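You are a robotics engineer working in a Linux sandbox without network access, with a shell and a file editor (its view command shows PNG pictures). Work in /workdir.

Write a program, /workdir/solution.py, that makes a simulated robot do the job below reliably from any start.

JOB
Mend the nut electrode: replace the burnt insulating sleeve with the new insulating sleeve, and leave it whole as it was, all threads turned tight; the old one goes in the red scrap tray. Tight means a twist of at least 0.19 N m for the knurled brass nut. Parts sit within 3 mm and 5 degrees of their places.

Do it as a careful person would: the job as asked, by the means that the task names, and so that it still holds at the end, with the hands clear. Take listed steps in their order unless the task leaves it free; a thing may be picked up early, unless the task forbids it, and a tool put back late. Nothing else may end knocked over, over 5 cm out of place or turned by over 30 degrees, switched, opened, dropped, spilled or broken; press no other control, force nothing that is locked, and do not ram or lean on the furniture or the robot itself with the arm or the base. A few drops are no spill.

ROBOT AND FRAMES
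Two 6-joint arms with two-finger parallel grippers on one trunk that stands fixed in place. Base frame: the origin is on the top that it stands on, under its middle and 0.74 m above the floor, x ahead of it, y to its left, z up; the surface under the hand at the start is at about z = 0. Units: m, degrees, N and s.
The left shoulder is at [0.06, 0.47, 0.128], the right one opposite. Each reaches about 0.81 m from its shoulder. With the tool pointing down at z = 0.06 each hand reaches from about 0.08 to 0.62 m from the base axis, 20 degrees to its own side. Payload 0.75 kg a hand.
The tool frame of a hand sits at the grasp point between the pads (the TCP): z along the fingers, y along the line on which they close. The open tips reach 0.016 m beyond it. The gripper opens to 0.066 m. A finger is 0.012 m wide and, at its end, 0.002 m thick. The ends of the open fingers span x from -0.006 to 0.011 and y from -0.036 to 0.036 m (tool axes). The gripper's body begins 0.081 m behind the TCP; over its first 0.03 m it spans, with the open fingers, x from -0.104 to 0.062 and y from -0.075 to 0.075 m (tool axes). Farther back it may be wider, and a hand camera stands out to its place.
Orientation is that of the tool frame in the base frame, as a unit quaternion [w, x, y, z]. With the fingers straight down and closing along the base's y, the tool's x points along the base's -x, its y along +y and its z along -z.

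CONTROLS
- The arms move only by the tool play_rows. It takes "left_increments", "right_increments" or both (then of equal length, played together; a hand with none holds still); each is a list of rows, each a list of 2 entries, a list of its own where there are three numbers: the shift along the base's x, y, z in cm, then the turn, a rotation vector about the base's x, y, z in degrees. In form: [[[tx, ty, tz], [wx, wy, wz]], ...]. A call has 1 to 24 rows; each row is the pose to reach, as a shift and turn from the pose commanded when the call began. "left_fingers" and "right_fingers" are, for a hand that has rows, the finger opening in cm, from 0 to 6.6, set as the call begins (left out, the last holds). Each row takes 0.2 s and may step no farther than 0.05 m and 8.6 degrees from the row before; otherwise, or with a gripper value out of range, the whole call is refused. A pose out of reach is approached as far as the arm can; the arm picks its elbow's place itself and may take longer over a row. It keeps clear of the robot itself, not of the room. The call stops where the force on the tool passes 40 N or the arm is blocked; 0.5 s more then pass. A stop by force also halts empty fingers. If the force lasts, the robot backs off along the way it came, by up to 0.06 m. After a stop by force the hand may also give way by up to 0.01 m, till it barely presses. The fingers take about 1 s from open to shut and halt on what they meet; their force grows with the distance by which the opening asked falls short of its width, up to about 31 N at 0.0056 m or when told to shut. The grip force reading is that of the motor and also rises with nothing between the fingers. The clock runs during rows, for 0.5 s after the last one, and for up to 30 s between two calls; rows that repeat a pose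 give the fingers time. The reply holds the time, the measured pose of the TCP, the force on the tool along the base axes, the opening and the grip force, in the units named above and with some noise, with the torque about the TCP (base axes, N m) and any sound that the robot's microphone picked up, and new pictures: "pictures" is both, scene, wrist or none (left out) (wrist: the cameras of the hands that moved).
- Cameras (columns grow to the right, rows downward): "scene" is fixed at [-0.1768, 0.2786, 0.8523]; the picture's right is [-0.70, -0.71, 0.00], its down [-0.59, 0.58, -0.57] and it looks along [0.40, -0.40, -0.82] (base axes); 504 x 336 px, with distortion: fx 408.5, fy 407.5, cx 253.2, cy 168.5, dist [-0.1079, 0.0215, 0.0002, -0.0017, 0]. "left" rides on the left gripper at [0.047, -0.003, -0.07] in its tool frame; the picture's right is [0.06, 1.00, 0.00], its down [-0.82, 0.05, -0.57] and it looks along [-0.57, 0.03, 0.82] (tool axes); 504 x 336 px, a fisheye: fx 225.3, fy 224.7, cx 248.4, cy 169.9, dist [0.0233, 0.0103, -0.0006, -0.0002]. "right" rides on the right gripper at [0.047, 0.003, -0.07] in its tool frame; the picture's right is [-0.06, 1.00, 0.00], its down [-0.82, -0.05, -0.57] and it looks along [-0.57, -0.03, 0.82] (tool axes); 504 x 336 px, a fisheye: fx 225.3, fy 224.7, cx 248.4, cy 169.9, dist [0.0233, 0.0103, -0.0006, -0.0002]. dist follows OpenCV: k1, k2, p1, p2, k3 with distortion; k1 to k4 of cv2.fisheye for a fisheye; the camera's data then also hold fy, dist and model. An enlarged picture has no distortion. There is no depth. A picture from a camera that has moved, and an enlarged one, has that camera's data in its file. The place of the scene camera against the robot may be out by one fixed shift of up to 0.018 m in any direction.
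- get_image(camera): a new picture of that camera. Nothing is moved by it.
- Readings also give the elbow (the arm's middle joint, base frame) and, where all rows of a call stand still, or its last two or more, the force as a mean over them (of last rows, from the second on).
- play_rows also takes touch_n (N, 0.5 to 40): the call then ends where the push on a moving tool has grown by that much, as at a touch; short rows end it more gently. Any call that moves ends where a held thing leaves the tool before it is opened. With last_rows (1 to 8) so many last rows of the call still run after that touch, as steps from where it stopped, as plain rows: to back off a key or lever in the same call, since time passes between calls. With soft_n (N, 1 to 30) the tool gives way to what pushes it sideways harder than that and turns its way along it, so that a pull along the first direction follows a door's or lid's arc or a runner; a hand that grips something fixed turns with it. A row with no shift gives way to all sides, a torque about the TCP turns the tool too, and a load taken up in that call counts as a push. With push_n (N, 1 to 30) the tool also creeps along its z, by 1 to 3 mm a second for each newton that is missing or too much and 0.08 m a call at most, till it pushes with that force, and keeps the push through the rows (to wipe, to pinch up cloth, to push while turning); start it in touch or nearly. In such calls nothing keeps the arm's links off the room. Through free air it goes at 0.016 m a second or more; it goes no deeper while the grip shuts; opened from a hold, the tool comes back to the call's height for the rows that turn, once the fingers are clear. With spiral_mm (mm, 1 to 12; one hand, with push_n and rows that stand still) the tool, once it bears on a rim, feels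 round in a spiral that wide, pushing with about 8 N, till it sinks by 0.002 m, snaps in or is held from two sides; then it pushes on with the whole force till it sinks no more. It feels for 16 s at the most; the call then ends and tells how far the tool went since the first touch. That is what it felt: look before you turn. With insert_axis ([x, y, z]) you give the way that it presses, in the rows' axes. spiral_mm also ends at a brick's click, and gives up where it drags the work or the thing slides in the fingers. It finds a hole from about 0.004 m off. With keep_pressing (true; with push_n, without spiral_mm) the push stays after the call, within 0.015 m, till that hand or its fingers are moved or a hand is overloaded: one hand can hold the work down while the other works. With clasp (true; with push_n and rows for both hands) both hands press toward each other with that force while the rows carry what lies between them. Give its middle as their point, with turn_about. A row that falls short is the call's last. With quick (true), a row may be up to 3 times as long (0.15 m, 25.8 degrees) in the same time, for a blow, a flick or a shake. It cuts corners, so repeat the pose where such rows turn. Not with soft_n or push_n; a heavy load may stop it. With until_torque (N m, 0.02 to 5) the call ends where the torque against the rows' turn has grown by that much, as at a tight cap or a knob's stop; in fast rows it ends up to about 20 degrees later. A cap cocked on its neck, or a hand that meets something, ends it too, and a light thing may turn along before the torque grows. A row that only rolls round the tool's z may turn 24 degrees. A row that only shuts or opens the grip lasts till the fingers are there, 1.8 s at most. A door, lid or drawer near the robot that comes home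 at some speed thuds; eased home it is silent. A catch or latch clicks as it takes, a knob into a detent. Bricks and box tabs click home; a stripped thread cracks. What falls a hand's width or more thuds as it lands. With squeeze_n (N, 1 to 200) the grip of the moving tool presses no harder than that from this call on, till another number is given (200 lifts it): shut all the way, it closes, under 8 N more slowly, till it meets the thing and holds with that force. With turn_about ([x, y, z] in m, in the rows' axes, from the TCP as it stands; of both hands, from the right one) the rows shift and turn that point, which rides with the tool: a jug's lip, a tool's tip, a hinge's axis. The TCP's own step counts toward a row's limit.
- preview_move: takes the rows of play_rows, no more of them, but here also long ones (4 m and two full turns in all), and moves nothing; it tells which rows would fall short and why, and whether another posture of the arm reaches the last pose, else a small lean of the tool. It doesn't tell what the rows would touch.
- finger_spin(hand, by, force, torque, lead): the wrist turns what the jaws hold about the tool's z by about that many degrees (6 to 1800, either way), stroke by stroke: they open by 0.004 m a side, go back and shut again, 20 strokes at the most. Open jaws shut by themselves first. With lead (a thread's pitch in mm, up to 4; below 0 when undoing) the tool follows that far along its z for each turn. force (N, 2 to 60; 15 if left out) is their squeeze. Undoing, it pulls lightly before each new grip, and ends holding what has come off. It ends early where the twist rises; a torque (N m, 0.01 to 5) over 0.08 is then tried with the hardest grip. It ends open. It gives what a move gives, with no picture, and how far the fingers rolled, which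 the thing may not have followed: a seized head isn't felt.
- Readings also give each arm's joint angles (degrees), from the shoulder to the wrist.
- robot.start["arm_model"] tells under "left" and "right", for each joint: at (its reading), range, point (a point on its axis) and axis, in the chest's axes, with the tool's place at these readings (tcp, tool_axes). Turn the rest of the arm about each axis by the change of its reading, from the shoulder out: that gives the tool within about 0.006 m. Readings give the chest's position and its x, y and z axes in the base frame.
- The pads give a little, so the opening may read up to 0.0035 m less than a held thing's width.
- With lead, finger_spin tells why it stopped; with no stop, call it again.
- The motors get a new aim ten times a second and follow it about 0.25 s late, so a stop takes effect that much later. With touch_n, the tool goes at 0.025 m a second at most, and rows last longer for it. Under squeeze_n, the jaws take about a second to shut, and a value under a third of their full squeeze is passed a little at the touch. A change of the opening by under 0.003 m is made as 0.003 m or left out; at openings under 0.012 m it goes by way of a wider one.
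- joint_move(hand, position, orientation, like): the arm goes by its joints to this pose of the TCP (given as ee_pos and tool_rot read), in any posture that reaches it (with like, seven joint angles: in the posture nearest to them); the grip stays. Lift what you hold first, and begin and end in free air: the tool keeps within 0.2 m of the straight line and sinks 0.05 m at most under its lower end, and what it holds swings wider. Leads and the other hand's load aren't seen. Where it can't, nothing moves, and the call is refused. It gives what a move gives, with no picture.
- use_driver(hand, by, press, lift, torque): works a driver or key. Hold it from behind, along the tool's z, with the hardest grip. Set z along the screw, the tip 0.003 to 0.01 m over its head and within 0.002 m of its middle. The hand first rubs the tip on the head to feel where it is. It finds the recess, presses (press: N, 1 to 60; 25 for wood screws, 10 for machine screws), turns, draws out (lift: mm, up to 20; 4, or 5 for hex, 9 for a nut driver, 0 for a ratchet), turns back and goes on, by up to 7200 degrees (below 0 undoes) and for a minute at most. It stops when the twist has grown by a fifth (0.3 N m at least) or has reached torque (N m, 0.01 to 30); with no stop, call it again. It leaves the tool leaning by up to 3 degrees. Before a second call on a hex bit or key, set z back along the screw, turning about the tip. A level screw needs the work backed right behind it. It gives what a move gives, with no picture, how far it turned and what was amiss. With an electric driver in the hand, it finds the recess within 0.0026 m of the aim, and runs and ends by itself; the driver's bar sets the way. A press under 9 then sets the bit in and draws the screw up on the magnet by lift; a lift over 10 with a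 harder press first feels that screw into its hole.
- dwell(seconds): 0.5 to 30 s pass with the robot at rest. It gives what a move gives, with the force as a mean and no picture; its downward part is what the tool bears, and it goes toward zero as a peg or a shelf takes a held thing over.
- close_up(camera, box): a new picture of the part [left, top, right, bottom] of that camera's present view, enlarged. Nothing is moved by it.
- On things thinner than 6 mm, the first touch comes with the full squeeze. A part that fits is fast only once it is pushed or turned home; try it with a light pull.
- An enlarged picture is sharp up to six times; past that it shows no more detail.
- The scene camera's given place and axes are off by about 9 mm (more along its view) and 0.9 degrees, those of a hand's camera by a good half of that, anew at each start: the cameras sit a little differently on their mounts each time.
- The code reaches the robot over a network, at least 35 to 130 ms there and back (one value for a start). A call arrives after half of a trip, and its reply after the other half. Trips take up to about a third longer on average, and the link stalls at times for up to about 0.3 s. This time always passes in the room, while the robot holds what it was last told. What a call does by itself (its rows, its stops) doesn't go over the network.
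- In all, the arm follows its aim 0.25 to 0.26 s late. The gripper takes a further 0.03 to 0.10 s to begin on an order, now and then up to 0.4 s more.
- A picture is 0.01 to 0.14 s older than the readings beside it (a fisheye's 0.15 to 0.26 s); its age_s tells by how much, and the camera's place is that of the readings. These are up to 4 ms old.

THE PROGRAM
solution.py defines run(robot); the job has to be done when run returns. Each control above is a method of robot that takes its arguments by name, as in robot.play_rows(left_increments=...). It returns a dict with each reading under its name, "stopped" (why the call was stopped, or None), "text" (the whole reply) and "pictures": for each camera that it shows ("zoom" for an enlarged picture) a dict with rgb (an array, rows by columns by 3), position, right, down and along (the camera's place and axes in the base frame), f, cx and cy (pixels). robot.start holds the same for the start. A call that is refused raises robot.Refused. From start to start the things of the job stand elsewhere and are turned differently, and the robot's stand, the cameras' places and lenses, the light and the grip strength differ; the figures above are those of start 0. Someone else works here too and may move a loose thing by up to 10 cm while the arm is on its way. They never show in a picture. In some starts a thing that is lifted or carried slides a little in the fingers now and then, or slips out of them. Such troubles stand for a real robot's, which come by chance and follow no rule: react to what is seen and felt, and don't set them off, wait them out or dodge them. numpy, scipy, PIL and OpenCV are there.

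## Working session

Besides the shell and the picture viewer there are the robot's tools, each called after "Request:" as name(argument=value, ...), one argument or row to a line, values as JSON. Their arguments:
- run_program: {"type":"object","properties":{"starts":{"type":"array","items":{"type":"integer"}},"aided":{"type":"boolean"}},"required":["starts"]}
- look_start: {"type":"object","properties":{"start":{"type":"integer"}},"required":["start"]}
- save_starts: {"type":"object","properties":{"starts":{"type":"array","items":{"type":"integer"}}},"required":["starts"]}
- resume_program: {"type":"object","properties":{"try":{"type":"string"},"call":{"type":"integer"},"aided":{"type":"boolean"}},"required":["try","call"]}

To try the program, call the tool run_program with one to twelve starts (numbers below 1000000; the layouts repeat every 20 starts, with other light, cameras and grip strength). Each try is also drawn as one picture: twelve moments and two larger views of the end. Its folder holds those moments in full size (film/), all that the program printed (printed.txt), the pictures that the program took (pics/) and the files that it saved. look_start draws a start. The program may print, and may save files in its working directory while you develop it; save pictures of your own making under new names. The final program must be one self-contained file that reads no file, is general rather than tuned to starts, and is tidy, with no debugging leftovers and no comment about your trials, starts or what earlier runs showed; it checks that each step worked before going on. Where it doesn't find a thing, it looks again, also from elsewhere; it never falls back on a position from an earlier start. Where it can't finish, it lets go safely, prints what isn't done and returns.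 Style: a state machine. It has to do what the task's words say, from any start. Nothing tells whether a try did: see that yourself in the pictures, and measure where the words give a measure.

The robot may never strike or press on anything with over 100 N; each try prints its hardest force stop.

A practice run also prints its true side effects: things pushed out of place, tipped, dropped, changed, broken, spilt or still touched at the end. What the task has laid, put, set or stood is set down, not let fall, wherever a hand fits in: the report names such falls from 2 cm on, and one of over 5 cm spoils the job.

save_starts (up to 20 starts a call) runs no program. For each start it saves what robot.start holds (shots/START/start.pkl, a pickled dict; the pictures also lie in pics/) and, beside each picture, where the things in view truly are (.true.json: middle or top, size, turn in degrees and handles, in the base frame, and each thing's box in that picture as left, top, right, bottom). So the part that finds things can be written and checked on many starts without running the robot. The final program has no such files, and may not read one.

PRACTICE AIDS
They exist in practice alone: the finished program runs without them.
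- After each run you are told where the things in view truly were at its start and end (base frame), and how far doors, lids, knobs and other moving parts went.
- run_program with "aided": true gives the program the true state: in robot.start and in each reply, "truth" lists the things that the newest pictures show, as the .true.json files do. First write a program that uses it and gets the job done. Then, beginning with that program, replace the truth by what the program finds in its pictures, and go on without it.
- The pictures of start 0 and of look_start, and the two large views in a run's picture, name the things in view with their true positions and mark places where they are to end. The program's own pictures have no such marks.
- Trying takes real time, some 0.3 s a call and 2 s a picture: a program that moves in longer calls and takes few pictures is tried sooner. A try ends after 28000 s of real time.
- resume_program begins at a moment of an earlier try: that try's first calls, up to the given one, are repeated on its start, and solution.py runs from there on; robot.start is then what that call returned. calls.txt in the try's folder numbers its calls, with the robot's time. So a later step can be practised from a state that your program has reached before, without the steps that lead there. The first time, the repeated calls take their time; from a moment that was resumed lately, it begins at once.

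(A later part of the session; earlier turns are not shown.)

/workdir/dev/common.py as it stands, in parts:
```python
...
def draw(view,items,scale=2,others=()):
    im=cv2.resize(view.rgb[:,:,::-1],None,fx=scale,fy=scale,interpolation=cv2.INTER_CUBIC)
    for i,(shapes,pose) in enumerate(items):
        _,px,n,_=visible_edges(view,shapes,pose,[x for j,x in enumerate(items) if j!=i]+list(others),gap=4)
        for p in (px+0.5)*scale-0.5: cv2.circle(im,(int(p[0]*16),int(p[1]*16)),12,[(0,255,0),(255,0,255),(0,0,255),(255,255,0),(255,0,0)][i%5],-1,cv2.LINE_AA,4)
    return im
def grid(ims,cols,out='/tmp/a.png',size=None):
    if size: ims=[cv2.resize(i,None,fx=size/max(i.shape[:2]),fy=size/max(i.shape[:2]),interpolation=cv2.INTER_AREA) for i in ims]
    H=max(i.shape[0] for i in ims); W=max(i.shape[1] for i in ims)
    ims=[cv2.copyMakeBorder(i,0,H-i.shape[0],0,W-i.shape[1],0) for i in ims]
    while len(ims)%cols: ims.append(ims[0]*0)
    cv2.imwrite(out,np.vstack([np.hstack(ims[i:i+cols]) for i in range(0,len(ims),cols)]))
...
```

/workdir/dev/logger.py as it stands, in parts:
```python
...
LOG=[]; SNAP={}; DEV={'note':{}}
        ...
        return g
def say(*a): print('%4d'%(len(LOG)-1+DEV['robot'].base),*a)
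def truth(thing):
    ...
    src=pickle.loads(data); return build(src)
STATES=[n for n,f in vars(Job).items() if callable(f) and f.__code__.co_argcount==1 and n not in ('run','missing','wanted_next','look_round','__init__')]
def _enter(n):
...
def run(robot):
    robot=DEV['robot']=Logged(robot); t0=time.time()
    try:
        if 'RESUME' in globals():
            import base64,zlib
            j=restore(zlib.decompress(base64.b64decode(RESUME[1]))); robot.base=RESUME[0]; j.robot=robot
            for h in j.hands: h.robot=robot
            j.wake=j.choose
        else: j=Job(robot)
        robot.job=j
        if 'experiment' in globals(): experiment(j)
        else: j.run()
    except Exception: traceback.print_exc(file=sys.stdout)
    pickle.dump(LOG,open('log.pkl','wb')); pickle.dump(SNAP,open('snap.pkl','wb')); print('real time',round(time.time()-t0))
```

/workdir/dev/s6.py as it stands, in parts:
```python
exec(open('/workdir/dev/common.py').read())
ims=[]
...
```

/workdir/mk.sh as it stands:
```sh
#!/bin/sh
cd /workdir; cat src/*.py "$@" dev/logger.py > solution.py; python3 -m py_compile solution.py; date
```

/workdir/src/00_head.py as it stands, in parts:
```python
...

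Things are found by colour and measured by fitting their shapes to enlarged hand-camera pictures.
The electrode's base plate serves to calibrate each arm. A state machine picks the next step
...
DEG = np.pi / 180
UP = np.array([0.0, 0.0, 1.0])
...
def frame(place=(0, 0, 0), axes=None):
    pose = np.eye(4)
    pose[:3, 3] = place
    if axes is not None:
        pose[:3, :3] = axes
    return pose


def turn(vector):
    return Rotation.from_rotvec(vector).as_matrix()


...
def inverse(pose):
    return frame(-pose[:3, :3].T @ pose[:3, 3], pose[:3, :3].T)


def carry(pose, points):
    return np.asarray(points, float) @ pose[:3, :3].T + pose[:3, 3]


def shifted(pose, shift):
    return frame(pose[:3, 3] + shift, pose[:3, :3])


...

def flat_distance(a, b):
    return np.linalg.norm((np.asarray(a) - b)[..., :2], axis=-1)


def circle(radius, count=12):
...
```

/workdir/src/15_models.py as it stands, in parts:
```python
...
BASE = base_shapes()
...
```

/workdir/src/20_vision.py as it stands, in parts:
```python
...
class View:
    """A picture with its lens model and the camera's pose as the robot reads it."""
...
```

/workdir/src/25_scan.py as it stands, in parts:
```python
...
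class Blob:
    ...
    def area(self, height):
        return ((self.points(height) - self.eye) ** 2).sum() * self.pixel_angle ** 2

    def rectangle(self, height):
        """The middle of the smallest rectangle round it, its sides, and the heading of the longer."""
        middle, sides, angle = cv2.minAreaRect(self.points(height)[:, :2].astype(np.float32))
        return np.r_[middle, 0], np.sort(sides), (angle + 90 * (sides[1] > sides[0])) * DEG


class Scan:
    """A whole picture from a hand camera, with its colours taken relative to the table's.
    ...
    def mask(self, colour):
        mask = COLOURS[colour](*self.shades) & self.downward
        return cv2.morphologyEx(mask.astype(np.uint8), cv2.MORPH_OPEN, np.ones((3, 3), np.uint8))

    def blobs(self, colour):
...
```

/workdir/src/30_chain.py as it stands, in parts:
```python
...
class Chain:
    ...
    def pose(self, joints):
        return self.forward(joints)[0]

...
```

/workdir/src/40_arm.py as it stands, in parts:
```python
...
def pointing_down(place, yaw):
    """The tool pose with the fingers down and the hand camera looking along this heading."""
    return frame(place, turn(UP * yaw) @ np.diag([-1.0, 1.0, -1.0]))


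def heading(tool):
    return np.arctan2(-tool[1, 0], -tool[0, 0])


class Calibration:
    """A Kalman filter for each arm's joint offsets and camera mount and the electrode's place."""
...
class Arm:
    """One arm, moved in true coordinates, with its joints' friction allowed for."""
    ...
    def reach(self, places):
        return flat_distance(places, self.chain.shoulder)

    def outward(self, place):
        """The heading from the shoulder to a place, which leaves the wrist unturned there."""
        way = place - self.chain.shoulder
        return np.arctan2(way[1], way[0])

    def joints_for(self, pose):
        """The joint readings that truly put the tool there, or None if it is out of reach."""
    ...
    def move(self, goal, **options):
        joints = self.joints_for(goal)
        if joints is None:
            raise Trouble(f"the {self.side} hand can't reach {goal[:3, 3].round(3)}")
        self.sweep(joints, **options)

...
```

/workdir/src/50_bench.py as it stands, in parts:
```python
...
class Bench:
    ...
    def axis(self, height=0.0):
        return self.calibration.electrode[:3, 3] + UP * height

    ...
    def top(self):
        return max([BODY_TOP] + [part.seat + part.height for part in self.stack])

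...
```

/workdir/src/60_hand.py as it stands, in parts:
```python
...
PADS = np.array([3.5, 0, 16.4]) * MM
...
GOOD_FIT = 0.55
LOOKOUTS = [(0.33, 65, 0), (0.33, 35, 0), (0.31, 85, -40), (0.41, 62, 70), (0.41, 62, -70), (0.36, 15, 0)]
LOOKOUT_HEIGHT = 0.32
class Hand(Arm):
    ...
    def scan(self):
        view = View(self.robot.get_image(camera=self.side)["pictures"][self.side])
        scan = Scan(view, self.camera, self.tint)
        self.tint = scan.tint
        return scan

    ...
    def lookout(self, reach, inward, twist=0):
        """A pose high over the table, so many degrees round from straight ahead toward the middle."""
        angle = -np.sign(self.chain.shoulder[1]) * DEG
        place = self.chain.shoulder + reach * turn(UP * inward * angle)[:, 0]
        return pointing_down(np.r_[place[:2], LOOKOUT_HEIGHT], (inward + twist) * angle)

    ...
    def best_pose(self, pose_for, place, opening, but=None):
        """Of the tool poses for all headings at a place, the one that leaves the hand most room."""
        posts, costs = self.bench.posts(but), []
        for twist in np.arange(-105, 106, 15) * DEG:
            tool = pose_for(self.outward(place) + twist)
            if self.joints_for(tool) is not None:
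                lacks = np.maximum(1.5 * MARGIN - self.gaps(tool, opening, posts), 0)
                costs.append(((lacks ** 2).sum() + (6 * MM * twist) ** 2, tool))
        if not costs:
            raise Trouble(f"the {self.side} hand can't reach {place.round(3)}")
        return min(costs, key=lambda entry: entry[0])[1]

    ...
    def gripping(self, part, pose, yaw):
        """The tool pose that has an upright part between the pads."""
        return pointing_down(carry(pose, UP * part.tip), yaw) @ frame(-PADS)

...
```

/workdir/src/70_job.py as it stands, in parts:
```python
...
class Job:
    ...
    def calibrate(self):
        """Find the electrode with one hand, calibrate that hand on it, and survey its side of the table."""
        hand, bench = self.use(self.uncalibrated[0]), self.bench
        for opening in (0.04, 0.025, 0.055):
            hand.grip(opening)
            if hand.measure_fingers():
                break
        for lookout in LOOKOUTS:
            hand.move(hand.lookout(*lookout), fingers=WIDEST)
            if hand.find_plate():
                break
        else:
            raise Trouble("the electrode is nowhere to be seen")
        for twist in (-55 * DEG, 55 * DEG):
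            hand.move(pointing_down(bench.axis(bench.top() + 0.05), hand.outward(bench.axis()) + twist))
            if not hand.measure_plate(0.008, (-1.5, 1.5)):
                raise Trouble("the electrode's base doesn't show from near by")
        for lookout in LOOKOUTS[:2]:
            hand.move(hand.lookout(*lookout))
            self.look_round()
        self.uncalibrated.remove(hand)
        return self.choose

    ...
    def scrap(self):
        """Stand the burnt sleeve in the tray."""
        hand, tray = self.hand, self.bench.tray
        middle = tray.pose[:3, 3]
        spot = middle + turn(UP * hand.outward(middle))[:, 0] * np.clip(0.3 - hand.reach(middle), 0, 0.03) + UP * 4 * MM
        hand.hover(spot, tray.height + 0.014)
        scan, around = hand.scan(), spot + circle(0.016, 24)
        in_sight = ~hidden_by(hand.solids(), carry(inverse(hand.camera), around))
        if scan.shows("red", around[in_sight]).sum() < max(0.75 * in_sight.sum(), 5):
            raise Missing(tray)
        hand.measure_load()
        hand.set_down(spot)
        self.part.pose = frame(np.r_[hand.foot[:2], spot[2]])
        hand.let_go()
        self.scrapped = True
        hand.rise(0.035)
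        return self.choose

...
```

```bash
cd /workdir && cat > dev/t1.py <<'E'
exec(open('dev/common.py').read())
ims=[]
for run in sys.argv[1:]:
    L=pickle.load(open(glob.glob(f'runs/{run}/**/log.pkl',recursive=True)[0],'rb'))
    for i,(n,k,r,pre) in enumerate(L):
        if n=='get_image':
            s=k['camera']; v=View(r['pictures'][s]); sc=Scan(v,pre[s]['camera'],pre[s]['tint'])
            im=v.rgb[:,:,::-1].copy(); m=sc.mask('red'); 
            cs,_=cv2.findContours(m,cv2.RETR_LIST,cv2.CHAIN_APPROX_NONE); cv2.drawContours(im,cs,-1,(0,255,0),1)
            cv2.putText(im,f'{run} {i} {s}',(5,15),0,0.5,(255,0,255))
            if s=='right': ims.append(im)
            for b in sc.blobs('red'):
                print(run,i,s,'area %.4f'%b.area(.015),'bord %.2f'%b.bordered,b.rectangle(.015))
grid(ims,4)
E
python3 dev/t1.py 017_start0 017_start2
```

```text
017_start0 11 left area 0.0103 bord 0.62 (array([ 0.194, -0.247,  0.   ]), array([0.11, 0.15]), 1.8932362255102866)
017_start0 18 left area 0.0076 bord 0.61 (array([ 0.178, -0.282,  0.   ]), array([0.086, 0.178]), 1.5604305048839813)
017_start0 22 left area 0.0128 bord 0.55 (array([ 0.149, -0.289,  0.   ]), array([0.131, 0.174]), 1.845723733898078)
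017_start0 29 right area 0.0073 bord 1.00 (array([ 0.189, -0.241,  0.   ]), array([0.075, 0.161]), 2.6192605439849634)
017_start0 36 right area 0.0060 bord 1.00 (array([ 0.177, -0.234,  0.   ]), array([0.068, 0.144]), 2.6350132749908366)
017_start0 38 right area 0.0031 bord 0.99 (array([ 0.201, -0.242,  0.   ]), array([0.036, 0.125]), 2.237402458714652)
017_start0 40 right area 0.0030 bord 0.99 (array([ 0.2  , -0.241,  0.   ]), array([0.036, 0.122]), 2.2488804832758116)
017_start0 42 right area 0.0074 bord 1.00 (array([ 0.177, -0.239,  0.   ]), array([0.076, 0.157]), 2.6270395709500574)
017_start0 44 right area 0.0021 bord 0.98 (array([ 0.198, -0.232,  0.   ]), array([0.03 , 0.099]), 2.252817500894303)
017_start0 46 right area 0.0165 bord 1.00 (array([ 0.163, -0.281,  0.   ]), array([0.117, 0.139]), 1.8676263696512168)
017_start2 11 left area 0.0019 bord 0.49 (array([ 0.162, -0.233,  0.   ]), array([0.024, 0.147]), 1.606787217872609)
017_start2 22 left area 0.0150 bord 0.81 (array([ 0.084, -0.257,  0.   ]), array([0.133, 0.174]), 1.692199521142385)
017_start2 29 right area 0.0074 bord 1.00 (array([ 0.098, -0.197,  0.   ]), array([0.073, 0.146]), 2.729192171936935)
017_start2 36 right area 0.0078 bord 1.00 (array([ 0.113, -0.206,  0.   ]), array([0.076, 0.145]), 2.714178734449668)
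017_start2 38 right area 0.0001 bord 1.00 (array([ 0.145, -0.182,  0.   ]), array([0.005, 0.022]), 2.3134628055005058)
017_start2 40 right area 0.0010 bord 1.00 (array([ 0.142, -0.192,  0.   ]), array([0.019, 0.057]), 2.3157079168784698)
017_start2 42 right area 0.0066 bord 1.00 (array([ 0.113, -0.202,  0.   ]), array([0.068, 0.138]), 2.7107283429413616)
017_start2 44 right area 0.0009 bord 1.00 (array([ 0.143, -0.19 ,  0.   ]), array([0.019, 0.057]), 2.321697898802276)
017_start2 46 right area 0.0161 bord 1.00 (array([ 0.105, -0.25 ,  0.   ]), array([0.117, 0.136]), 1.7206431302041105)
```

View /tmp/a.png

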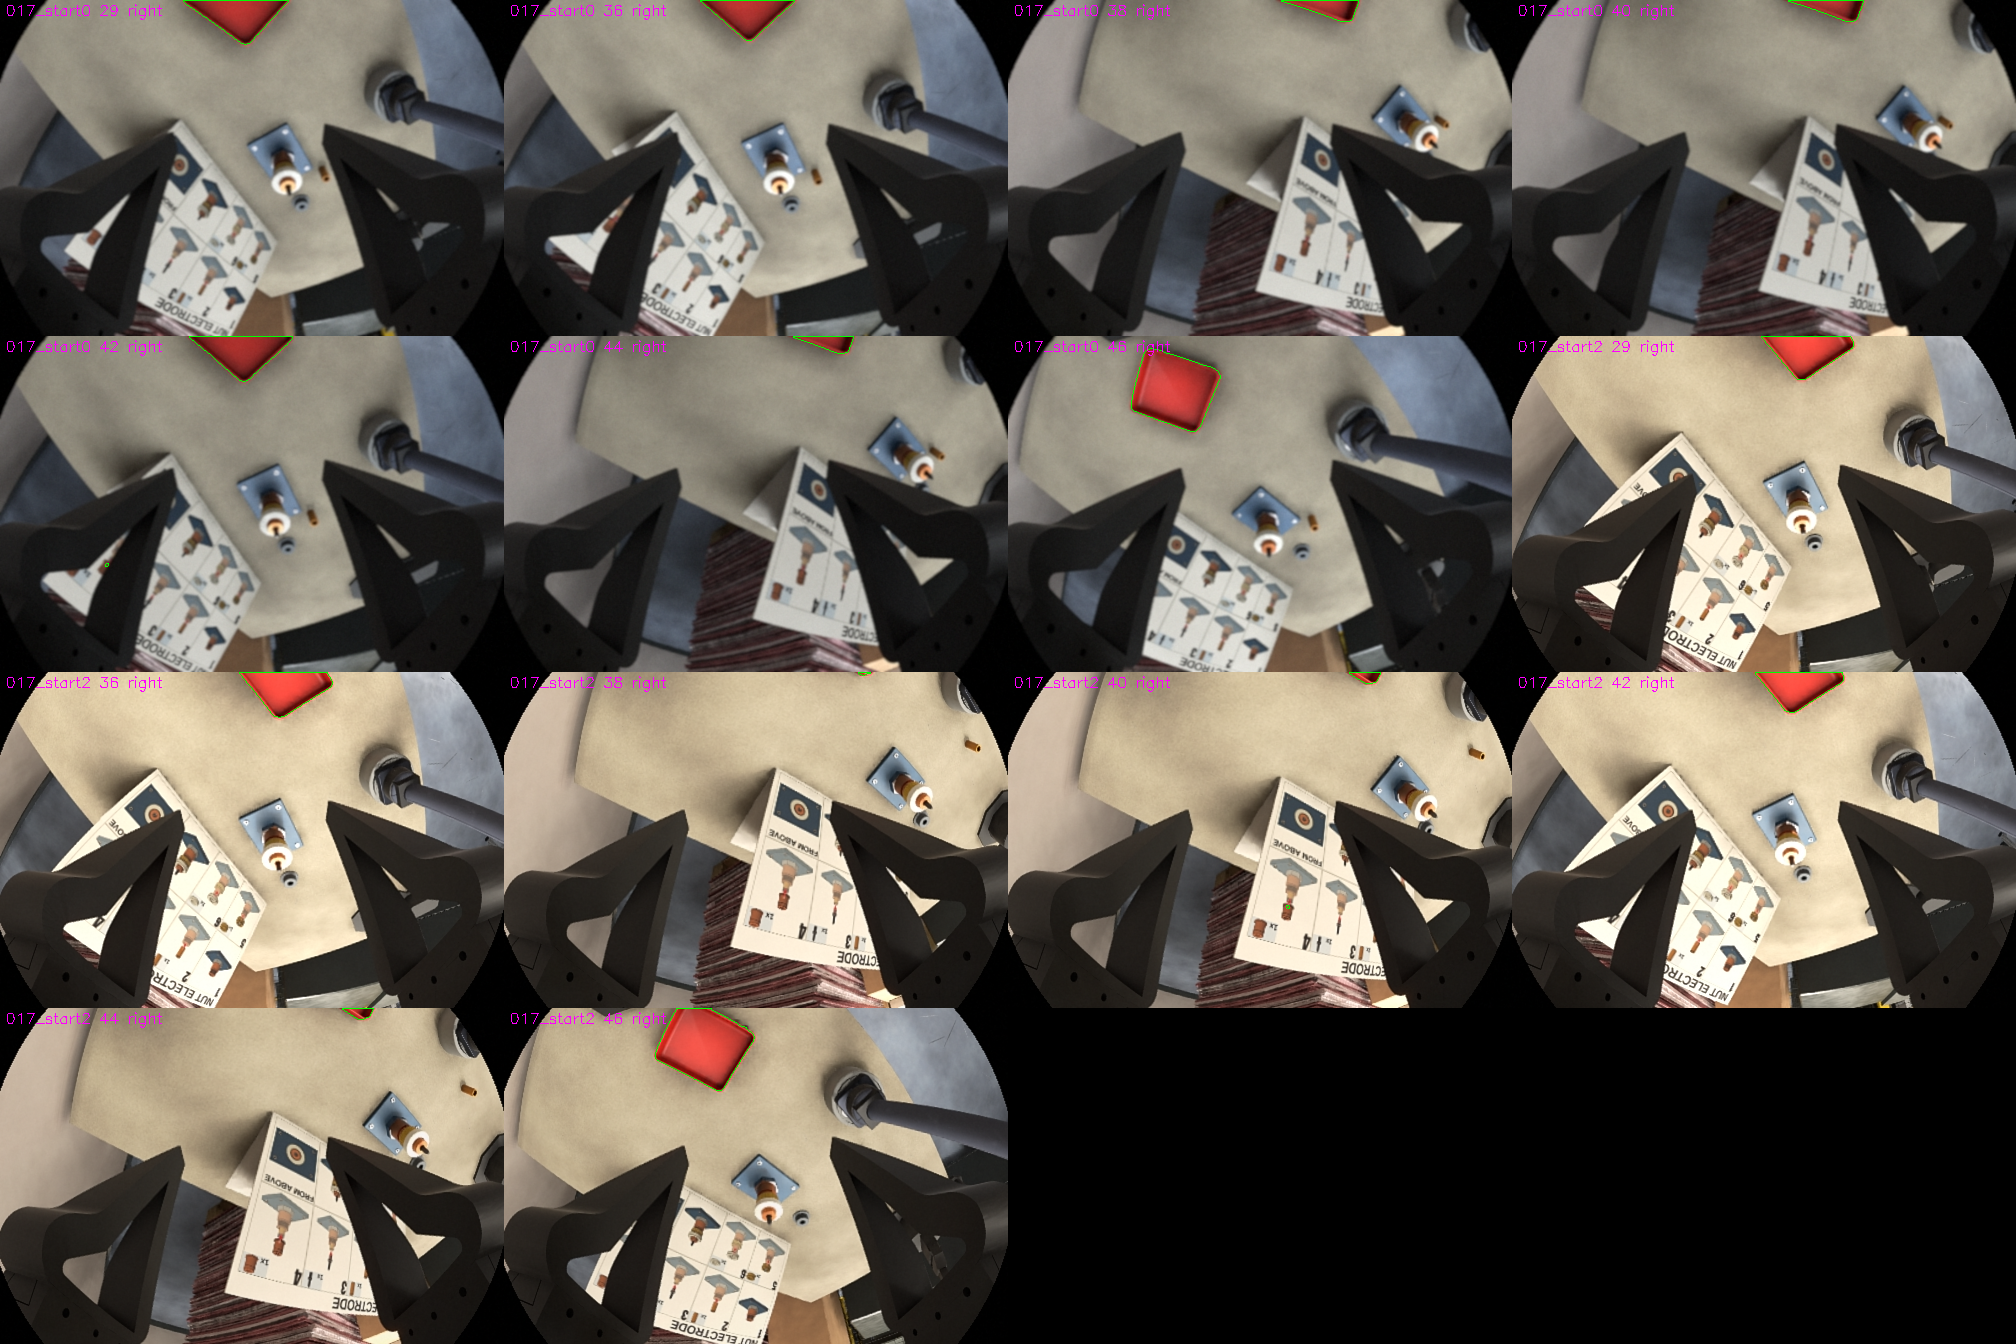

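```bash
cd /workdir && cat > dev/t2.py <<'E'
exec(open('dev/common.py').read())
class R: pass
r=R(); r.start=pickle.load(open('shots/14/start.pkl','rb'))
a=Arm(r,'left',Calibration()); print(a.chain.limits/DEG)
for z in (0.02,0.08,0.12,0.15,0.18,0.22,0.27,0.32):
    out=[]
    for tilt in (0,5,10):
      last=None
      for d in np.arange(0.4,0.7,0.002):
        p=a.chain.shoulder+d*turn(UP*-60*DEG)[:,0]; p[2]=z
        P=pointing_down(p,-60*DEG); P=frame(p,P[:3,:3]@turn([0,-tilt*DEG,0]))
        j=a.joints_for(P)
        if j is None: break
        last=(round(d,3),(j/DEG).round())
      out.append(last)
    print(z,out)
for z in (0.08,0.12,0.15,0.17):
    print(z,a.joints_for(pointing_down((.3,-.03,z),-64*DEG)))
E
python3 dev/t2.py
```

```text
[[-175.  175.]
 [-104.   70.]
 [   2.  178.]
 [-175.  175.]
 [-105.  126.]
 [-175.  175.]]
0.02 [(np.float64(0.596), array([60., 65., 22., -0., 93., -0.])), (np.float64(0.614), array([60., 65., 21., -0., 89., -0.])), (np.float64(0.632), array([60., 66., 20., -0., 84., -0.]))]
0.08 [(np.float64(0.586), array([ 60.,  62.,  16.,  -0., 102.,  -0.])), (np.float64(0.602), array([60., 60., 21., -0., 95., -0.])), (np.float64(0.62), array([60., 60., 20., -0., 90., -0.]))]
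0.12 [(np.float64(0.574), array([ 60.,  58.,  16.,  -0., 106.,  -0.])), (np.float64(0.592), array([ 60.,  59.,  15.,  -0., 102.,  -0.])), (np.float64(0.61), array([60., 59., 15., -0., 96., -0.]))]
0.15 [(np.float64(0.562), array([ 60.,  53.,  20.,  -0., 107.,  -0.])), (np.float64(0.58), array([ 60.,  54.,  19.,  -0., 103.,  -0.])), (np.float64(0.598), array([60., 54., 19., -0., 97., -0.]))]
0.18 [(np.float64(0.55), array([ 60.,  51.,  18.,  -0., 111.,  -0.])), (np.float64(0.568), array([ 60.,  52.,  17.,  -0., 107.,  -0.])), (np.float64(0.586), array([ 60.,  51.,  18.,  -0., 101.,  -0.]))]
0.22 [(np.float64(0.53), array([ 60.,  47.,  17.,  -0., 116.,  -0.])), (np.float64(0.548), array([ 60.,  47.,  17.,  -0., 111.,  -0.])), (np.float64(0.566), array([ 60.,  47.,  18.,  -0., 105.,  -0.]))]
0.27 [(np.float64(0.5), array([ 60.,  43.,  14.,  -0., 123.,  -0.])), (np.float64(0.516), array([ 60.,  40.,  20.,  -0., 115.,  -0.])), (np.float64(0.536), array([ 60.,  42.,  17.,  -0., 111.,  -0.]))]
0.32 [(np.float64(0.456), array([ 60.,  31.,  25.,  -0., 123.,  -0.])), (np.float64(0.478), array([ 60.,  34.,  20.,  -0., 121.,  -0.])), (np.float64(0.498), array([ 60.,  35.,  18.,  -0., 117.,  -0.]))]
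0.08 [ 1.123  0.792  0.835 -0.     1.516  0.006]
0.12 [ 1.123  0.795  0.696 -0.     1.652  0.006]
0.15 [ 1.123  0.83   0.529 -0.     1.784  0.006]
0.17 [ 1.123  0.918  0.29  -0.     1.935  0.006]
```

```bash
cd /workdir && python3 - <<'E'
import re
def sub(f,a,b,n=1):
    s=open(f).read(); assert s.count(a)>=1,(f,a); open(f,'w').write(s.replace(a,b) if n==0 else s.replace(a,b,n))
sub('src/60_hand.py','LOOKOUTS = [(0.33, 65, 0), (0.33, 35, 0), (0.31, 85, -40), (0.41, 62, 70), (0.41, 62, -70), (0.36, 15, 0)]',
 'LOOKOUTS = [(0.33, 65, 0), (0.33, 42, 85), (0.33, 35, 0), (0.31, 85, -40), (0.41, 62, -70), (0.41, 62, 70),\n            (0.36, 15, 0)]')
sub('src/60_hand.py','''        """The tool pose that has an upright part between the pads."""
        return pointing_down(carry(pose, UP * part.tip), yaw) @ frame(-PADS)''',
'''        """The tool pose that has an upright part between the pads. Far out, the fingers lean outward."""
        slant = np.interp(self.reach(pose[:3, 3]) + 0.4 * (pose[2, 3] + part.tip), [0.56, 0.6], [0, 10 * DEG])
        return pointing_down(carry(pose, UP * part.tip), yaw) @ frame(axes=turn([0, -slant, 0])) @ frame(-PADS)''')
sub('src/60_hand.py','''            if self.joints_for(tool) is not None:
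''','''            if all(self.joints_for(shifted(tool, UP * rise)) is not None for rise in (0, 0.055)):
''')
sub('src/70_job.py','''        for twist in (-55 * DEG, 55 * DEG):
            hand.move(pointing_down(bench.axis(bench.top() + 0.05), hand.outward(bench.axis()) + twist))
''','''        outward = hand.outward(bench.axis())
        above = bench.axis(bench.top() + 0.05) - level(outward) * max(hand.reach(bench.axis()) - 0.52, 0)
        for twist in (-55 * DEG, 55 * DEG):
            hand.move(pointing_down(above, outward + twist))
''')
sub('src/70_job.py','for lookout in LOOKOUTS[:2]:','for lookout in LOOKOUTS[:3]:')
sub('src/70_job.py','turn(UP * hand.outward(middle))[:, 0]','level(hand.outward(middle))')
sub('src/60_hand.py','turn(UP * inward * angle)[:, 0]','level(inward * angle)')
sub('src/00_head.py','''


def flat_distance''','''

def level(angle):
    """The level direction with this heading."""
    return np.array([np.cos(angle), np.sin(angle), 0.0])


def flat_distance''')
E
cat > dev/ed.py <<'E'
def sub(f,a,b,n=1):
    s=open(f).read(); assert s.count(a)>=1,(f,a); open(f,'w').write(s.replace(a,b) if n==0 else s.replace(a,b,n))
E
./mk.sh
```

```text
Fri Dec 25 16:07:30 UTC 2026
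```

Request:
run_program(
  starts=[0,14,13,9,3,5],
  aided=true,
)

```text
start 0: the program ran to its end; ended at 74 s after 42 calls; force stops 0; side effects: none; picture: runs/018_start0/film.png
truly, at the start (base frame, m): new insulating sleeve middle [0.189, 0.099, 0.019], turned -161.0 degrees; black guide pin middle [0.25, 0.02, 0.096], turned -90.0 degrees; copper head middle [0.25, 0.02, 0.087], turned -90.0 degrees; white spatter ring middle [0.25, 0.02, 0.087], turned -90.0 degrees; knurled brass nut middle [0.25, 0.02, 0.07], turned -90.0 degrees; scrap top [0.162, -0.273, 0.004], turned -72.0 degrees; leaflet middle [0.476, 0.051, 0.133], turned -93.0 degrees; pin holder middle [0.27, 0.16, 0.011], turned -90.0 degrees; red scrap tray middle [0.162, -0.273, 0.015], turned -72.0 degrees
truly, at the end (base frame, m): new insulating sleeve middle [0.189, 0.099, 0.019], turned -161.0 degrees; black guide pin middle [0.25, 0.02, 0.096], turned -90.0 degrees; copper head middle [0.25, 0.02, 0.087], turned -90.0 degrees; white spatter ring middle [0.25, 0.02, 0.087], turned -90.0 degrees; knurled brass nut middle [0.25, 0.02, 0.07], turned -90.0 degrees; scrap top [0.162, -0.273, 0.004], turned -72.0 degrees; red scrap tray middle [0.162, -0.273, 0.015], turned -72.0 degrees; pin holder middle [0.27, 0.16, 0.011], turned -90.0 degrees; leaflet middle [0.476, 0.051, 0.133], turned -93.0 degrees
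   0 == wake None t=0
   6 == calibrate None t=13
   9    fingers left 1.00
  12    plate left 0.97 [0.38 2.96 7.42 0.09 3.17 1.8 ] E [251.54  16.62]
  14    plate left 0.98 [-3.73  6.07  2.18  0.3   0.18  0.24] E [244.96  12.09]
  16    plate left 0.99 [-0.14 -1.21 -1.23  0.59  0.07  0.03] E [244.81  14.9 ]
  18    look for scrap tray False T [0.162, -0.273] z0.0 tilt 0
  19    see pin holder  0.66 [ 1.28 -0.56  5.25  0.    0.25] at [264.33 155.9    5.25] T [0.27, 0.16] z0.0 tilt 0
  19    look for pin holder [264.33 155.9 ] T [0.27, 0.16] z0.0 tilt 0
  20    see new sleeve  0.90 [ 0.89  0.63  0.61 -0.27  0.11] at [184.69  94.68   0.61] T [0.189, 0.099] z0.0 tilt 0
  20    look for new sleeve [184.69  94.68] T [0.189, 0.099] z0.0 tilt 0
  22    look for scrap tray False T [0.162, -0.273] z0.0 tilt 0
  24    look for scrap tray False T [0.162, -0.273] z0.0 tilt 0
  24 == calibrate None t=42
  29    fingers right 0.98
  32    plate right 0.92 [15.91  0.8   5.79 -0.1   2.63 -3.94] E [248.56  16.47]
  34    plate right 0.96 [-2.79  4.75  2.48 -0.34  0.04  0.16] E [247.85  16.78]
  36    plate right 0.97 [ 0.31  1.27 -0.26 -0.02  0.03 -0.04] E [249.75  17.73]
  38    look for scrap tray False T [0.162, -0.273] z0.0 tilt 0
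  40    look for scrap tray [ 157.26 -273.48] T [0.162, -0.273] z0.0 tilt 0
  42 == take_off spatter ring t=73
Traceback (most recent call last):
  File "solution.py", line 1625, in run
    else: j.run()
          ~~~~~^^
  File "solution.py", line 1216, in run
    state = state()
  File "solution.py", line 1567, in g
    r=f(self,*a,**k)
  File "solution.py", line 1338, in take_off
    hand = self.hand_for(bench.axis(), goal.pose[:3, 3] if goal else bench.axis())
  File "solution.py", line 1566, in g
    c=before(self,*a,**k) if before else None
      ~~~~~~^^^^^^^^^^^^^
TypeError: _enter.<locals>.before() takes 1 positional argument but 3 were given
real time 58

start 14: the program ran to its end; ended at 71 s after 42 calls; force stops 0; side effects: none; picture: runs/018_start14/film.png
truly, at the start (base frame, m): new insulating sleeve middle [0.082, 0.006, 0.019], turned -145.0 degrees; black guide pin middle [0.3, -0.03, 0.096], turned -90.0 degrees; copper head middle [0.3, -0.03, 0.087], turned -90.0 degrees; white spatter ring middle [0.3, -0.03, 0.087], turned -90.0 degrees; knurled brass nut middle [0.3, -0.03, 0.07], turned -90.0 degrees; scrap top [0.202, -0.185, 0.004], turned -93.0 degrees; pin holder middle [0.32, 0.11, 0.011], turned -90.0 degrees; leaflet middle [0.512, -0.008, 0.133], turned -93.0 degrees; red scrap tray middle [0.202, -0.185, 0.015], turned -93.0 degrees
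truly, at the end (base frame, m): new insulating sleeve middle [0.082, 0.006, 0.019], turned -145.0 degrees; black guide pin middle [0.3, -0.03, 0.096], turned -90.0 degrees; copper head middle [0.3, -0.03, 0.087], turned -90.0 degrees; white spatter ring middle [0.3, -0.03, 0.087], turned -90.0 degrees; knurled brass nut middle [0.3, -0.03, 0.07], turned -90.0 degrees; scrap top [0.202, -0.185, 0.004], turned -93.0 degrees; red scrap tray middle [0.202, -0.185, 0.015], turned -93.0 degrees; leaflet middle [0.512, -0.008, 0.133], turned -93.0 degrees; pin holder middle [0.32, 0.11, 0.011], turned -90.0 degrees
   0 == wake None t=0
   6 == calibrate None t=13
   9    fingers left 1.00
  12    plate left 0.97 [1.08 4.04 7.47 0.52 1.65 1.02] E [295.84 -36.11]
  14    plate left 0.94 [ 1.29 -2.33 -1.2  -0.34  0.22  0.26] E [298.07 -32.93]
  16    plate left 0.85 [-0.04  0.34  0.41 -0.37  0.2   0.1 ] E [297.66 -33.82]
  18    look for scrap tray [ 197.9 -190.9] T [0.202, -0.185] z0.0 tilt 0
  19    see pin holder  0.60 [ 1.08 -0.22  5.39 -0.12  0.33] at [316.22 107.79   5.39] T [0.32, 0.11] z0.0 tilt 0
  19    look for pin holder [316.22 107.79] T [0.32, 0.11] z0.0 tilt 0
  20    see new sleeve  0.90 [ 0.74 -1.3  -1.49 -0.26  0.05] at [79.19  2.42 -1.49] T [0.082, 0.006] z0.0 tilt 0
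  20    look for new sleeve [79.19  2.42] T [0.082, 0.006] z0.0 tilt 0
  24 == calibrate None t=40
  29    fingers right 1.00
  32    plate right 0.90 [-5.   16.09  5.71 -1.6  -1.45  1.25] E [296.75 -34.15]
  34    plate right 0.99 [ 1.9  -0.77 -0.3  -0.27 -0.23  0.01] E [298.19 -33.37]
  36    plate right 0.97 [ 0.34  1.56  0.14 -0.27 -0.17 -0.1 ] E [300.35 -32.3 ]
  42 == take_off spatter ring t=70
Traceback (most recent call last):
  File "solution.py", line 1625, in run
    else: j.run()
          ~~~~~^^
  File "solution.py", line 1216, in run
    state = state()
  File "solution.py", line 1567, in g
    r=f(self,*a,**k)
  File "solution.py", line 1338, in take_off
    hand = self.hand_for(bench.axis(), goal.pose[:3, 3] if goal else bench.axis())
  File "solution.py", line 1566, in g
    c=before(self,*a,**k) if before else None
      ~~~~~~^^^^^^^^^^^^^
TypeError: _enter.<locals>.before() takes 1 positional argument but 3 were given
real time 61

start 13: the program ran to its end; ended at 72 s after 42 calls; force stops 0; side effects: none; picture: runs/018_start13/film.png
truly, at the start (base frame, m): new insulating sleeve middle [0.035, 0.114, 0.019], turned -56.0 degrees; black guide pin middle [0.15, 0.02, 0.096], turned -90.0 degrees; copper head middle [0.15, 0.02, 0.087], turned -90.0 degrees; white spatter ring middle [0.15, 0.02, 0.087], turned -90.0 degrees; knurled brass nut middle [0.15, 0.02, 0.07], turned -90.0 degrees; scrap top [0.107, -0.156, 0.004], turned -115.0 degrees; leaflet middle [0.341, 0.07, 0.133], turned -86.0 degrees; pin holder middle [0.17, 0.16, 0.011], turned -90.0 degrees; red scrap tray middle [0.107, -0.156, 0.015], turned -115.0 degrees
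truly, at the end (base frame, m): new insulating sleeve middle [0.035, 0.114, 0.019], turned -56.0 degrees; black guide pin middle [0.15, 0.02, 0.096], turned -90.0 degrees; copper head middle [0.15, 0.02, 0.087], turned -90.0 degrees; white spatter ring middle [0.15, 0.02, 0.087], turned -90.0 degrees; knurled brass nut middle [0.15, 0.02, 0.07], turned -90.0 degrees; scrap top [0.107, -0.156, 0.004], turned -115.0 degrees; leaflet middle [0.341, 0.07, 0.133], turned -86.0 degrees; red scrap tray middle [0.107, -0.156, 0.015], turned -115.0 degrees
   0 == wake None t=0
   6 == calibrate None t=13
   9    fingers left 1.00
  12    plate left 1.00 [-2.54  5.94  1.96 -1.11 -0.07 -0.37] E [139.35  20.26]
  14    plate left 0.94 [ 5.53 -3.73 -0.78  0.17  0.12 -0.12] E [146.7   20.66]
  16    plate left 0.98 [ 0.39 -0.48 -0.33 -0.19  0.3   0.2 ] E [146.75  20.92]
  18    look for scrap tray False T [0.107, -0.156] z0.0 tilt 0
  19    see pin holder  0.72 [ 0.94 -1.83  0.43  0.    0.11] at [166.71 160.82   0.43] T [0.17, 0.16] z0.0 tilt 0
  19    look for pin holder [166.71 160.82] T [0.17, 0.16] z0.0 tilt 0
  20    see new sleeve  0.88 [ 0.94 -2.11 -2.01 -0.36 -0.16] at [ 31.74 114.32  -2.01] T [0.035, 0.114] z0.0 tilt 0
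  20    look for new sleeve [ 31.74 114.32] T [0.035, 0.114] z0.0 tilt 0
  22    look for scrap tray [ 100.12 -156.07] T [0.107, -0.156] z0.0 tilt 0
  24 == calibrate None t=41
  29    fingers right 0.98
  32    plate right 0.99 [ 6.05 17.96  3.2  -0.84 -0.67  5.06] E [144.98  20.32]
  34    plate right 1.00 [-3.5  -1.92  1.68  0.77  0.08  0.5 ] E [150.07  18.51]
  36    plate right 0.97 [-2.13 -1.61 -1.07  0.23 -0.6  -0.28] E [151.86  16.94]
  42 == take_off spatter ring t=72
Traceback (most recent call last):
  File "solution.py", line 1625, in run
    else: j.run()
          ~~~~~^^
  File "solution.py", line 1216, in run
    state = state()
  File "solution.py", line 1567, in g
    r=f(self,*a,**k)
  File "solution.py", line 1338, in take_off
    hand = self.hand_for(bench.axis(), goal.pose[:3, 3] if goal else bench.axis())
  File "solution.py", line 1566, in g
    c=before(self,*a,**k) if before else None
      ~~~~~~^^^^^^^^^^^^^
TypeError: _enter.<locals>.before() takes 1 positional argument but 3 were given
real time 60

start 9: the program ran to its end; ended at 71 s after 42 calls; force stops 0; side effects: none; picture: runs/018_start9/film.png
truly, at the start (base frame, m): new insulating sleeve middle [0.198, -0.083, 0.019], turned 25.0 degrees; black guide pin middle [0.25, 0.02, 0.096], turned -90.0 degrees; copper head middle [0.25, 0.02, 0.087], turned -90.0 degrees; white spatter ring middle [0.25, 0.02, 0.087], turned -90.0 degrees; knurled brass nut middle [0.25, 0.02, 0.07], turned -90.0 degrees; scrap top [0.216, -0.296, 0.004], turned -78.0 degrees; leaflet middle [0.469, -0.046, 0.133], turned -85.0 degrees; pin holder middle [0.27, 0.16, 0.011], turned -90.0 degrees; red scrap tray middle [0.216, -0.296, 0.015], turned -78.0 degrees
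truly, at the end (base frame, m): new insulating sleeve middle [0.198, -0.083, 0.019], turned 25.0 degrees; black guide pin middle [0.25, 0.02, 0.096], turned -90.0 degrees; copper head middle [0.25, 0.02, 0.087], turned -90.0 degrees; white spatter ring middle [0.25, 0.02, 0.087], turned -90.0 degrees; knurled brass nut middle [0.25, 0.02, 0.07], turned -90.0 degrees; scrap top [0.216, -0.296, 0.004], turned -78.0 degrees; red scrap tray middle [0.216, -0.296, 0.015], turned -78.0 degrees; leaflet middle [0.469, -0.046, 0.133], turned -85.0 degrees; pin holder middle [0.27, 0.16, 0.011], turned -90.0 degrees
   0 == wake None t=0
   6 == calibrate None t=13
   9    fingers left 0.99
  12    plate left 1.00 [ 0.41  3.24 -1.34 -0.73 -2.28 -1.08] E [245.11  23.26]
  14    plate left 0.95 [ 5.88 -2.46 -4.2   0.33 -0.17  0.12] E [251.49  22.26]
  16    plate left 0.90 [-0.6  -0.84 -0.55  0.28  0.17  0.15] E [250.72  22.98]
  18    look for scrap tray [ 213.95 -299.04] T [0.216, -0.296] z0.0 tilt 0
  19    see pin holder  0.73 [ 1.71 -1.34  4.19 -0.07  0.2 ] at [268.22 163.65   4.19] T [0.27, 0.16] z0.0 tilt 0
  19    look for pin holder [268.22 163.65] T [0.27, 0.16] z0.0 tilt 0
  20    see new sleeve  0.91 [ 1.54 -3.72 -2.86 -0.35  0.19] at [199.23 -83.94  -2.86] T [0.198, -0.083] z0.0 tilt 0
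  20    look for new sleeve [199.23 -83.94] T [0.198, -0.083] z0.0 tilt 0
  24 == calibrate None t=41
  29    fingers right 1.00
  32    plate right 0.90 [18.22  3.92 -3.91 -1.32  2.8  -3.01] E [250.01  22.6 ]
  34    plate right 0.98 [-0.63 -1.49  0.33  0.07  0.67  0.21] E [247.97  21.29]
  36    plate right 0.98 [-1.57 -0.56 -0.76 -0.41 -0.38 -0.37] E [245.84  20.09]
  42 == take_off spatter ring t=71
Traceback (most recent call last):
  File "solution.py", line 1625, in run
    else: j.run()
          ~~~~~^^
  File "solution.py", line 1216, in run
    state = state()
  File "solution.py", line 1567, in g
    r=f(self,*a,**k)
  File "solution.py", line 1338, in take_off
    hand = self.hand_for(bench.axis(), goal.pose[:3, 3] if goal else bench.axis())
  File "solution.py", line 1566, in g
    c=before(self,*a,**k) if before else None
      ~~~~~~^^^^^^^^^^^^^
TypeError: _enter.<locals>.before() takes 1 positional argument but 3 were given
real time 57

start 3: the program ran to its end; ended at 70 s after 42 calls; force stops 0; side effects: none; picture: runs/018_start3/film.png
truly, at the start (base frame, m): new insulating sleeve middle [0.301, 0.213, 0.019], turned 154.0 degrees; black guide pin middle [0.25, 0.02, 0.096], turned -90.0 degrees; copper head middle [0.25, 0.02, 0.087], turned -90.0 degrees; white spatter ring middle [0.25, 0.02, 0.087], turned -90.0 degrees; knurled brass nut middle [0.25, 0.02, 0.07], turned -90.0 degrees; scrap top [0.242, -0.202, 0.004], turned -54.0 degrees; leaflet middle [0.452, 0.003, 0.133], turned -90.0 degrees; pin holder middle [0.27, 0.16, 0.011], turned -90.0 degrees; red scrap tray middle [0.242, -0.202, 0.015], turned -54.0 degrees
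truly, at the end (base frame, m): new insulating sleeve middle [0.301, 0.213, 0.019], turned 154.0 degrees; black guide pin middle [0.25, 0.02, 0.096], turned -90.0 degrees; copper head middle [0.25, 0.02, 0.087], turned -90.0 degrees; white spatter ring middle [0.25, 0.02, 0.087], turned -90.0 degrees; knurled brass nut middle [0.25, 0.02, 0.07], turned -90.0 degrees; scrap top [0.242, -0.202, 0.004], turned -54.0 degrees; red scrap tray middle [0.242, -0.202, 0.015], turned -54.0 degrees; leaflet middle [0.452, 0.003, 0.133], turned -90.0 degrees; pin holder middle [0.27, 0.16, 0.011], turned -90.0 degrees
   0 == wake None t=0
   6 == calibrate None t=12
   9    fingers left 1.00
  12    plate left 1.00 [ 0.16  3.96  3.25 -2.03  2.    1.55] E [236.95  14.17]
  14    plate left 0.94 [-0.16 -1.23 -0.81  0.11 -0.1  -0.16] E [237.32  15.55]
  16    plate left 0.97 [ 0.7  -0.11  0.4  -0.06  0.33  0.18] E [237.38  15.8 ]
  18    look for scrap tray [ 225.25 -211.56] T [0.242, -0.202] z0.0 tilt 0
  19    see pin holder  0.74 [ 1.55 -1.5   5.72 -0.21  0.14] at [255.48 156.29   5.72] T [0.27, 0.16] z0.0 tilt 0
  19    look for pin holder [255.48 156.29] T [0.27, 0.16] z0.0 tilt 0
  20    see new sleeve  0.97 [ 0.24 -0.86  0.4  -0.19 -0.16] at [287.85 207.9    0.4 ] T [0.301, 0.213] z0.0 tilt 0
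  20    look for new sleeve [287.85 207.9 ] T [0.301, 0.213] z0.0 tilt 0
  24 == calibrate None t=39
  29    fingers right 0.99
  32    plate right 0.96 [-17.55  -1.99   5.01   1.15  -0.76   1.37] E [244.99  18.69]
  34    plate right 0.96 [-0.14  2.44 -0.11  0.13  0.13  0.1 ] E [246.65  19.55]
  36    plate right 0.96 [ 0.37  1.31 -0.22 -0.06  0.11 -0.06] E [248.6   20.47]
  42 == take_off spatter ring t=70
Traceback (most recent call last):
  File "solution.py", line 1625, in run
    else: j.run()
          ~~~~~^^
  File "solution.py", line 1216, in run
    state = state()
  File "solution.py", line 1567, in g
    r=f(self,*a,**k)
  File "solution.py", line 1338, in take_off
    hand = self.hand_for(bench.axis(), goal.pose[:3, 3] if goal else bench.axis())
  File "solution.py", line 1566, in g
    c=before(self,*a,**k) if before else None
      ~~~~~~^^^^^^^^^^^^^
TypeError: _enter.<locals>.before() takes 1 positional argument but 3 were given
real time 59

start 5: the program ran to its end; ended at 81 s after 50 calls; force stops 0; side effects: none; picture: runs/018_start5/film.png
truly, at the start (base frame, m): new insulating sleeve middle [0.092, 0.22, 0.019], turned 130.0 degrees; black guide pin middle [0.25, 0.02, 0.096], turned -90.0 degrees; copper head middle [0.25, 0.02, 0.087], turned -90.0 degrees; white spatter ring middle [0.25, 0.02, 0.087], turned -90.0 degrees; knurled brass nut middle [0.25, 0.02, 0.07], turned -90.0 degrees; scrap top [0.218, -0.134, 0.004], turned -98.0 degrees; leaflet middle [0.42, -0.007, 0.133], turned -94.0 degrees; red scrap tray middle [0.218, -0.134, 0.015], turned -98.0 degrees; pin holder middle [0.27, 0.16, 0.011], turned -90.0 degrees
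truly, at the end (base frame, m): new insulating sleeve middle [0.092, 0.22, 0.019], turned 130.0 degrees; black guide pin middle [0.25, 0.02, 0.096], turned -90.0 degrees; copper head middle [0.25, 0.02, 0.087], turned -90.0 degrees; white spatter ring middle [0.25, 0.02, 0.087], turned -90.0 degrees; knurled brass nut middle [0.25, 0.02, 0.07], turned -90.0 degrees; scrap top [0.218, -0.134, 0.004], turned -98.0 degrees; red scrap tray middle [0.218, -0.134, 0.015], turned -98.0 degrees; leaflet middle [0.42, -0.007, 0.133], turned -94.0 degrees; pin holder middle [0.27, 0.16, 0.011], turned -90.0 degrees
   0 == wake None t=0
   6 == calibrate None t=12
   9    fingers left 1.00
  12    plate left 0.99 [-0.13  4.1  -4.38 -2.55  1.16  0.83] E [252.05  21.64]
  14    plate left 0.41 [4.17 3.02 1.08 2.22 2.16 1.74] E [252.05  21.64]
calibrate: the electrode's base doesn't show from near by
  14 == recover None t=23
  15 == calibrate None t=24
  17    fingers left 1.00
  20    plate left 0.99 [-1.26  0.34  0.26 -0.18 -0.06 -0.05] E [245.94  19.96]
  22    plate left 0.94 [-2.13  4.25  1.29  0.15  0.04  0.16] E [244.12  16.35]
  24    plate left 0.97 [ 0.28 -0.88 -0.57  0.38 -0.14 -0.2 ] E [244.95  18.43]
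  26    look for scrap tray [ 215.12 -141.17] T [0.218, -0.134] z0.0 tilt 0
  27    see pin holder  0.73 [ 2.02 -1.05  5.25 -0.21  0.11] at [263.55 159.15   5.25] T [0.27, 0.16] z0.0 tilt 0
  27    look for pin holder [263.55 159.15] T [0.27, 0.16] z0.0 tilt 0
  28    see new sleeve  0.98 [ 1.44 -0.28  1.44 -0.2   0.39] at [ 86.51 217.21   1.44] T [0.092, 0.22] z0.0 tilt 0
  28    look for new sleeve [ 86.51 217.21] T [0.092, 0.22] z0.0 tilt 0
  32 == calibrate None t=51
  37    fingers right 0.95
  40    plate right 0.98 [19.8   3.31 -4.06  0.05  2.63  2.92] E [248.09  19.51]
  42    plate right 1.00 [-1.03  2.24  1.68  0.41  0.56  0.23] E [247.76  19.39]
  44    plate right 1.00 [-1.24 -0.46 -0.31 -0.18 -0.21 -0.22] E [246.35  18.63]
  50 == take_off spatter ring t=81
Traceback (most recent call last):
  File "solution.py", line 1625, in run
    else: j.run()
          ~~~~~^^
  File "solution.py", line 1216, in run
    state = state()
  File "solution.py", line 1567, in g
    r=f(self,*a,**k)
  File "solution.py", line 1338, in take_off
    hand = self.hand_for(bench.axis(), goal.pose[:3, 3] if goal else bench.axis())
  File "solution.py", line 1566, in g
    c=before(self,*a,**k) if before else None
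      ~~~~~~^^^^^^^^^^^^^
TypeError: _enter.<locals>.before() takes 1 positional argument but 3 were given
real time 67
```

```bash
cd /workdir && python3 - <<'E'
exec(open('dev/ed.py').read())
sub('dev/logger.py',"'look_round','__init__')]","'look_round','__init__','hand_for')]")
sub('dev/logger.py',"def say(*a): print('%4d'%(len(LOG)-1+DEV['robot'].base),*a)","""TRACE=open('trace.txt','w'); _print=print
def print(*a,**k): _print(*a,**k); _print(*a,file=TRACE,flush=True)
def say(*a): _print('%4d'%(len(LOG)-1+DEV['robot'].base),*a,file=TRACE,flush=True)""")
sub('dev/logger.py',"traceback.print_exc(file=sys.stdout)","print(traceback.format_exc()[-700:])")
E
cat > dev/t3.py <<'E'
exec(open('dev/common.py').read())
def load(run): return pickle.load(open(glob.glob(f'runs/{run}/**/log.pkl',recursive=True)[0],'rb'))
L=load('018_start5'); ims=[]
for i in (12,14,20,22):
    n,k,r,pre=L[i]; v=View(r['pictures']['zoom']); s=k['camera']
    E=pre['E']
    ims.append(draw(v,[(BASE,inverse(pre[s]['camera'])@E)],1)); print(i,k,pre[s]['camera'][:3,3],E[:3,3])
grid(ims,4)
E
python3 dev/t3.py; ./mk.sh
```

```text
12 {'camera': 'left', 'box': [187, 94, 296, 215]} [0.177 0.216 0.399] [0.272 0.009 0.   ]
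14 {'camera': 'left', 'box': [159, 0, 322, 159]} [0.281 0.065 0.249] [0.252 0.022 0.   ]
20 {'camera': 'left', 'box': [181, 84, 292, 206]} [0.176 0.215 0.397] [0.252 0.021 0.   ]
22 {'camera': 'left', 'box': [160, 0, 319, 156]} [0.274 0.062 0.254] [0.246 0.02  0.   ]
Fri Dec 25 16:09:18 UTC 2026
```

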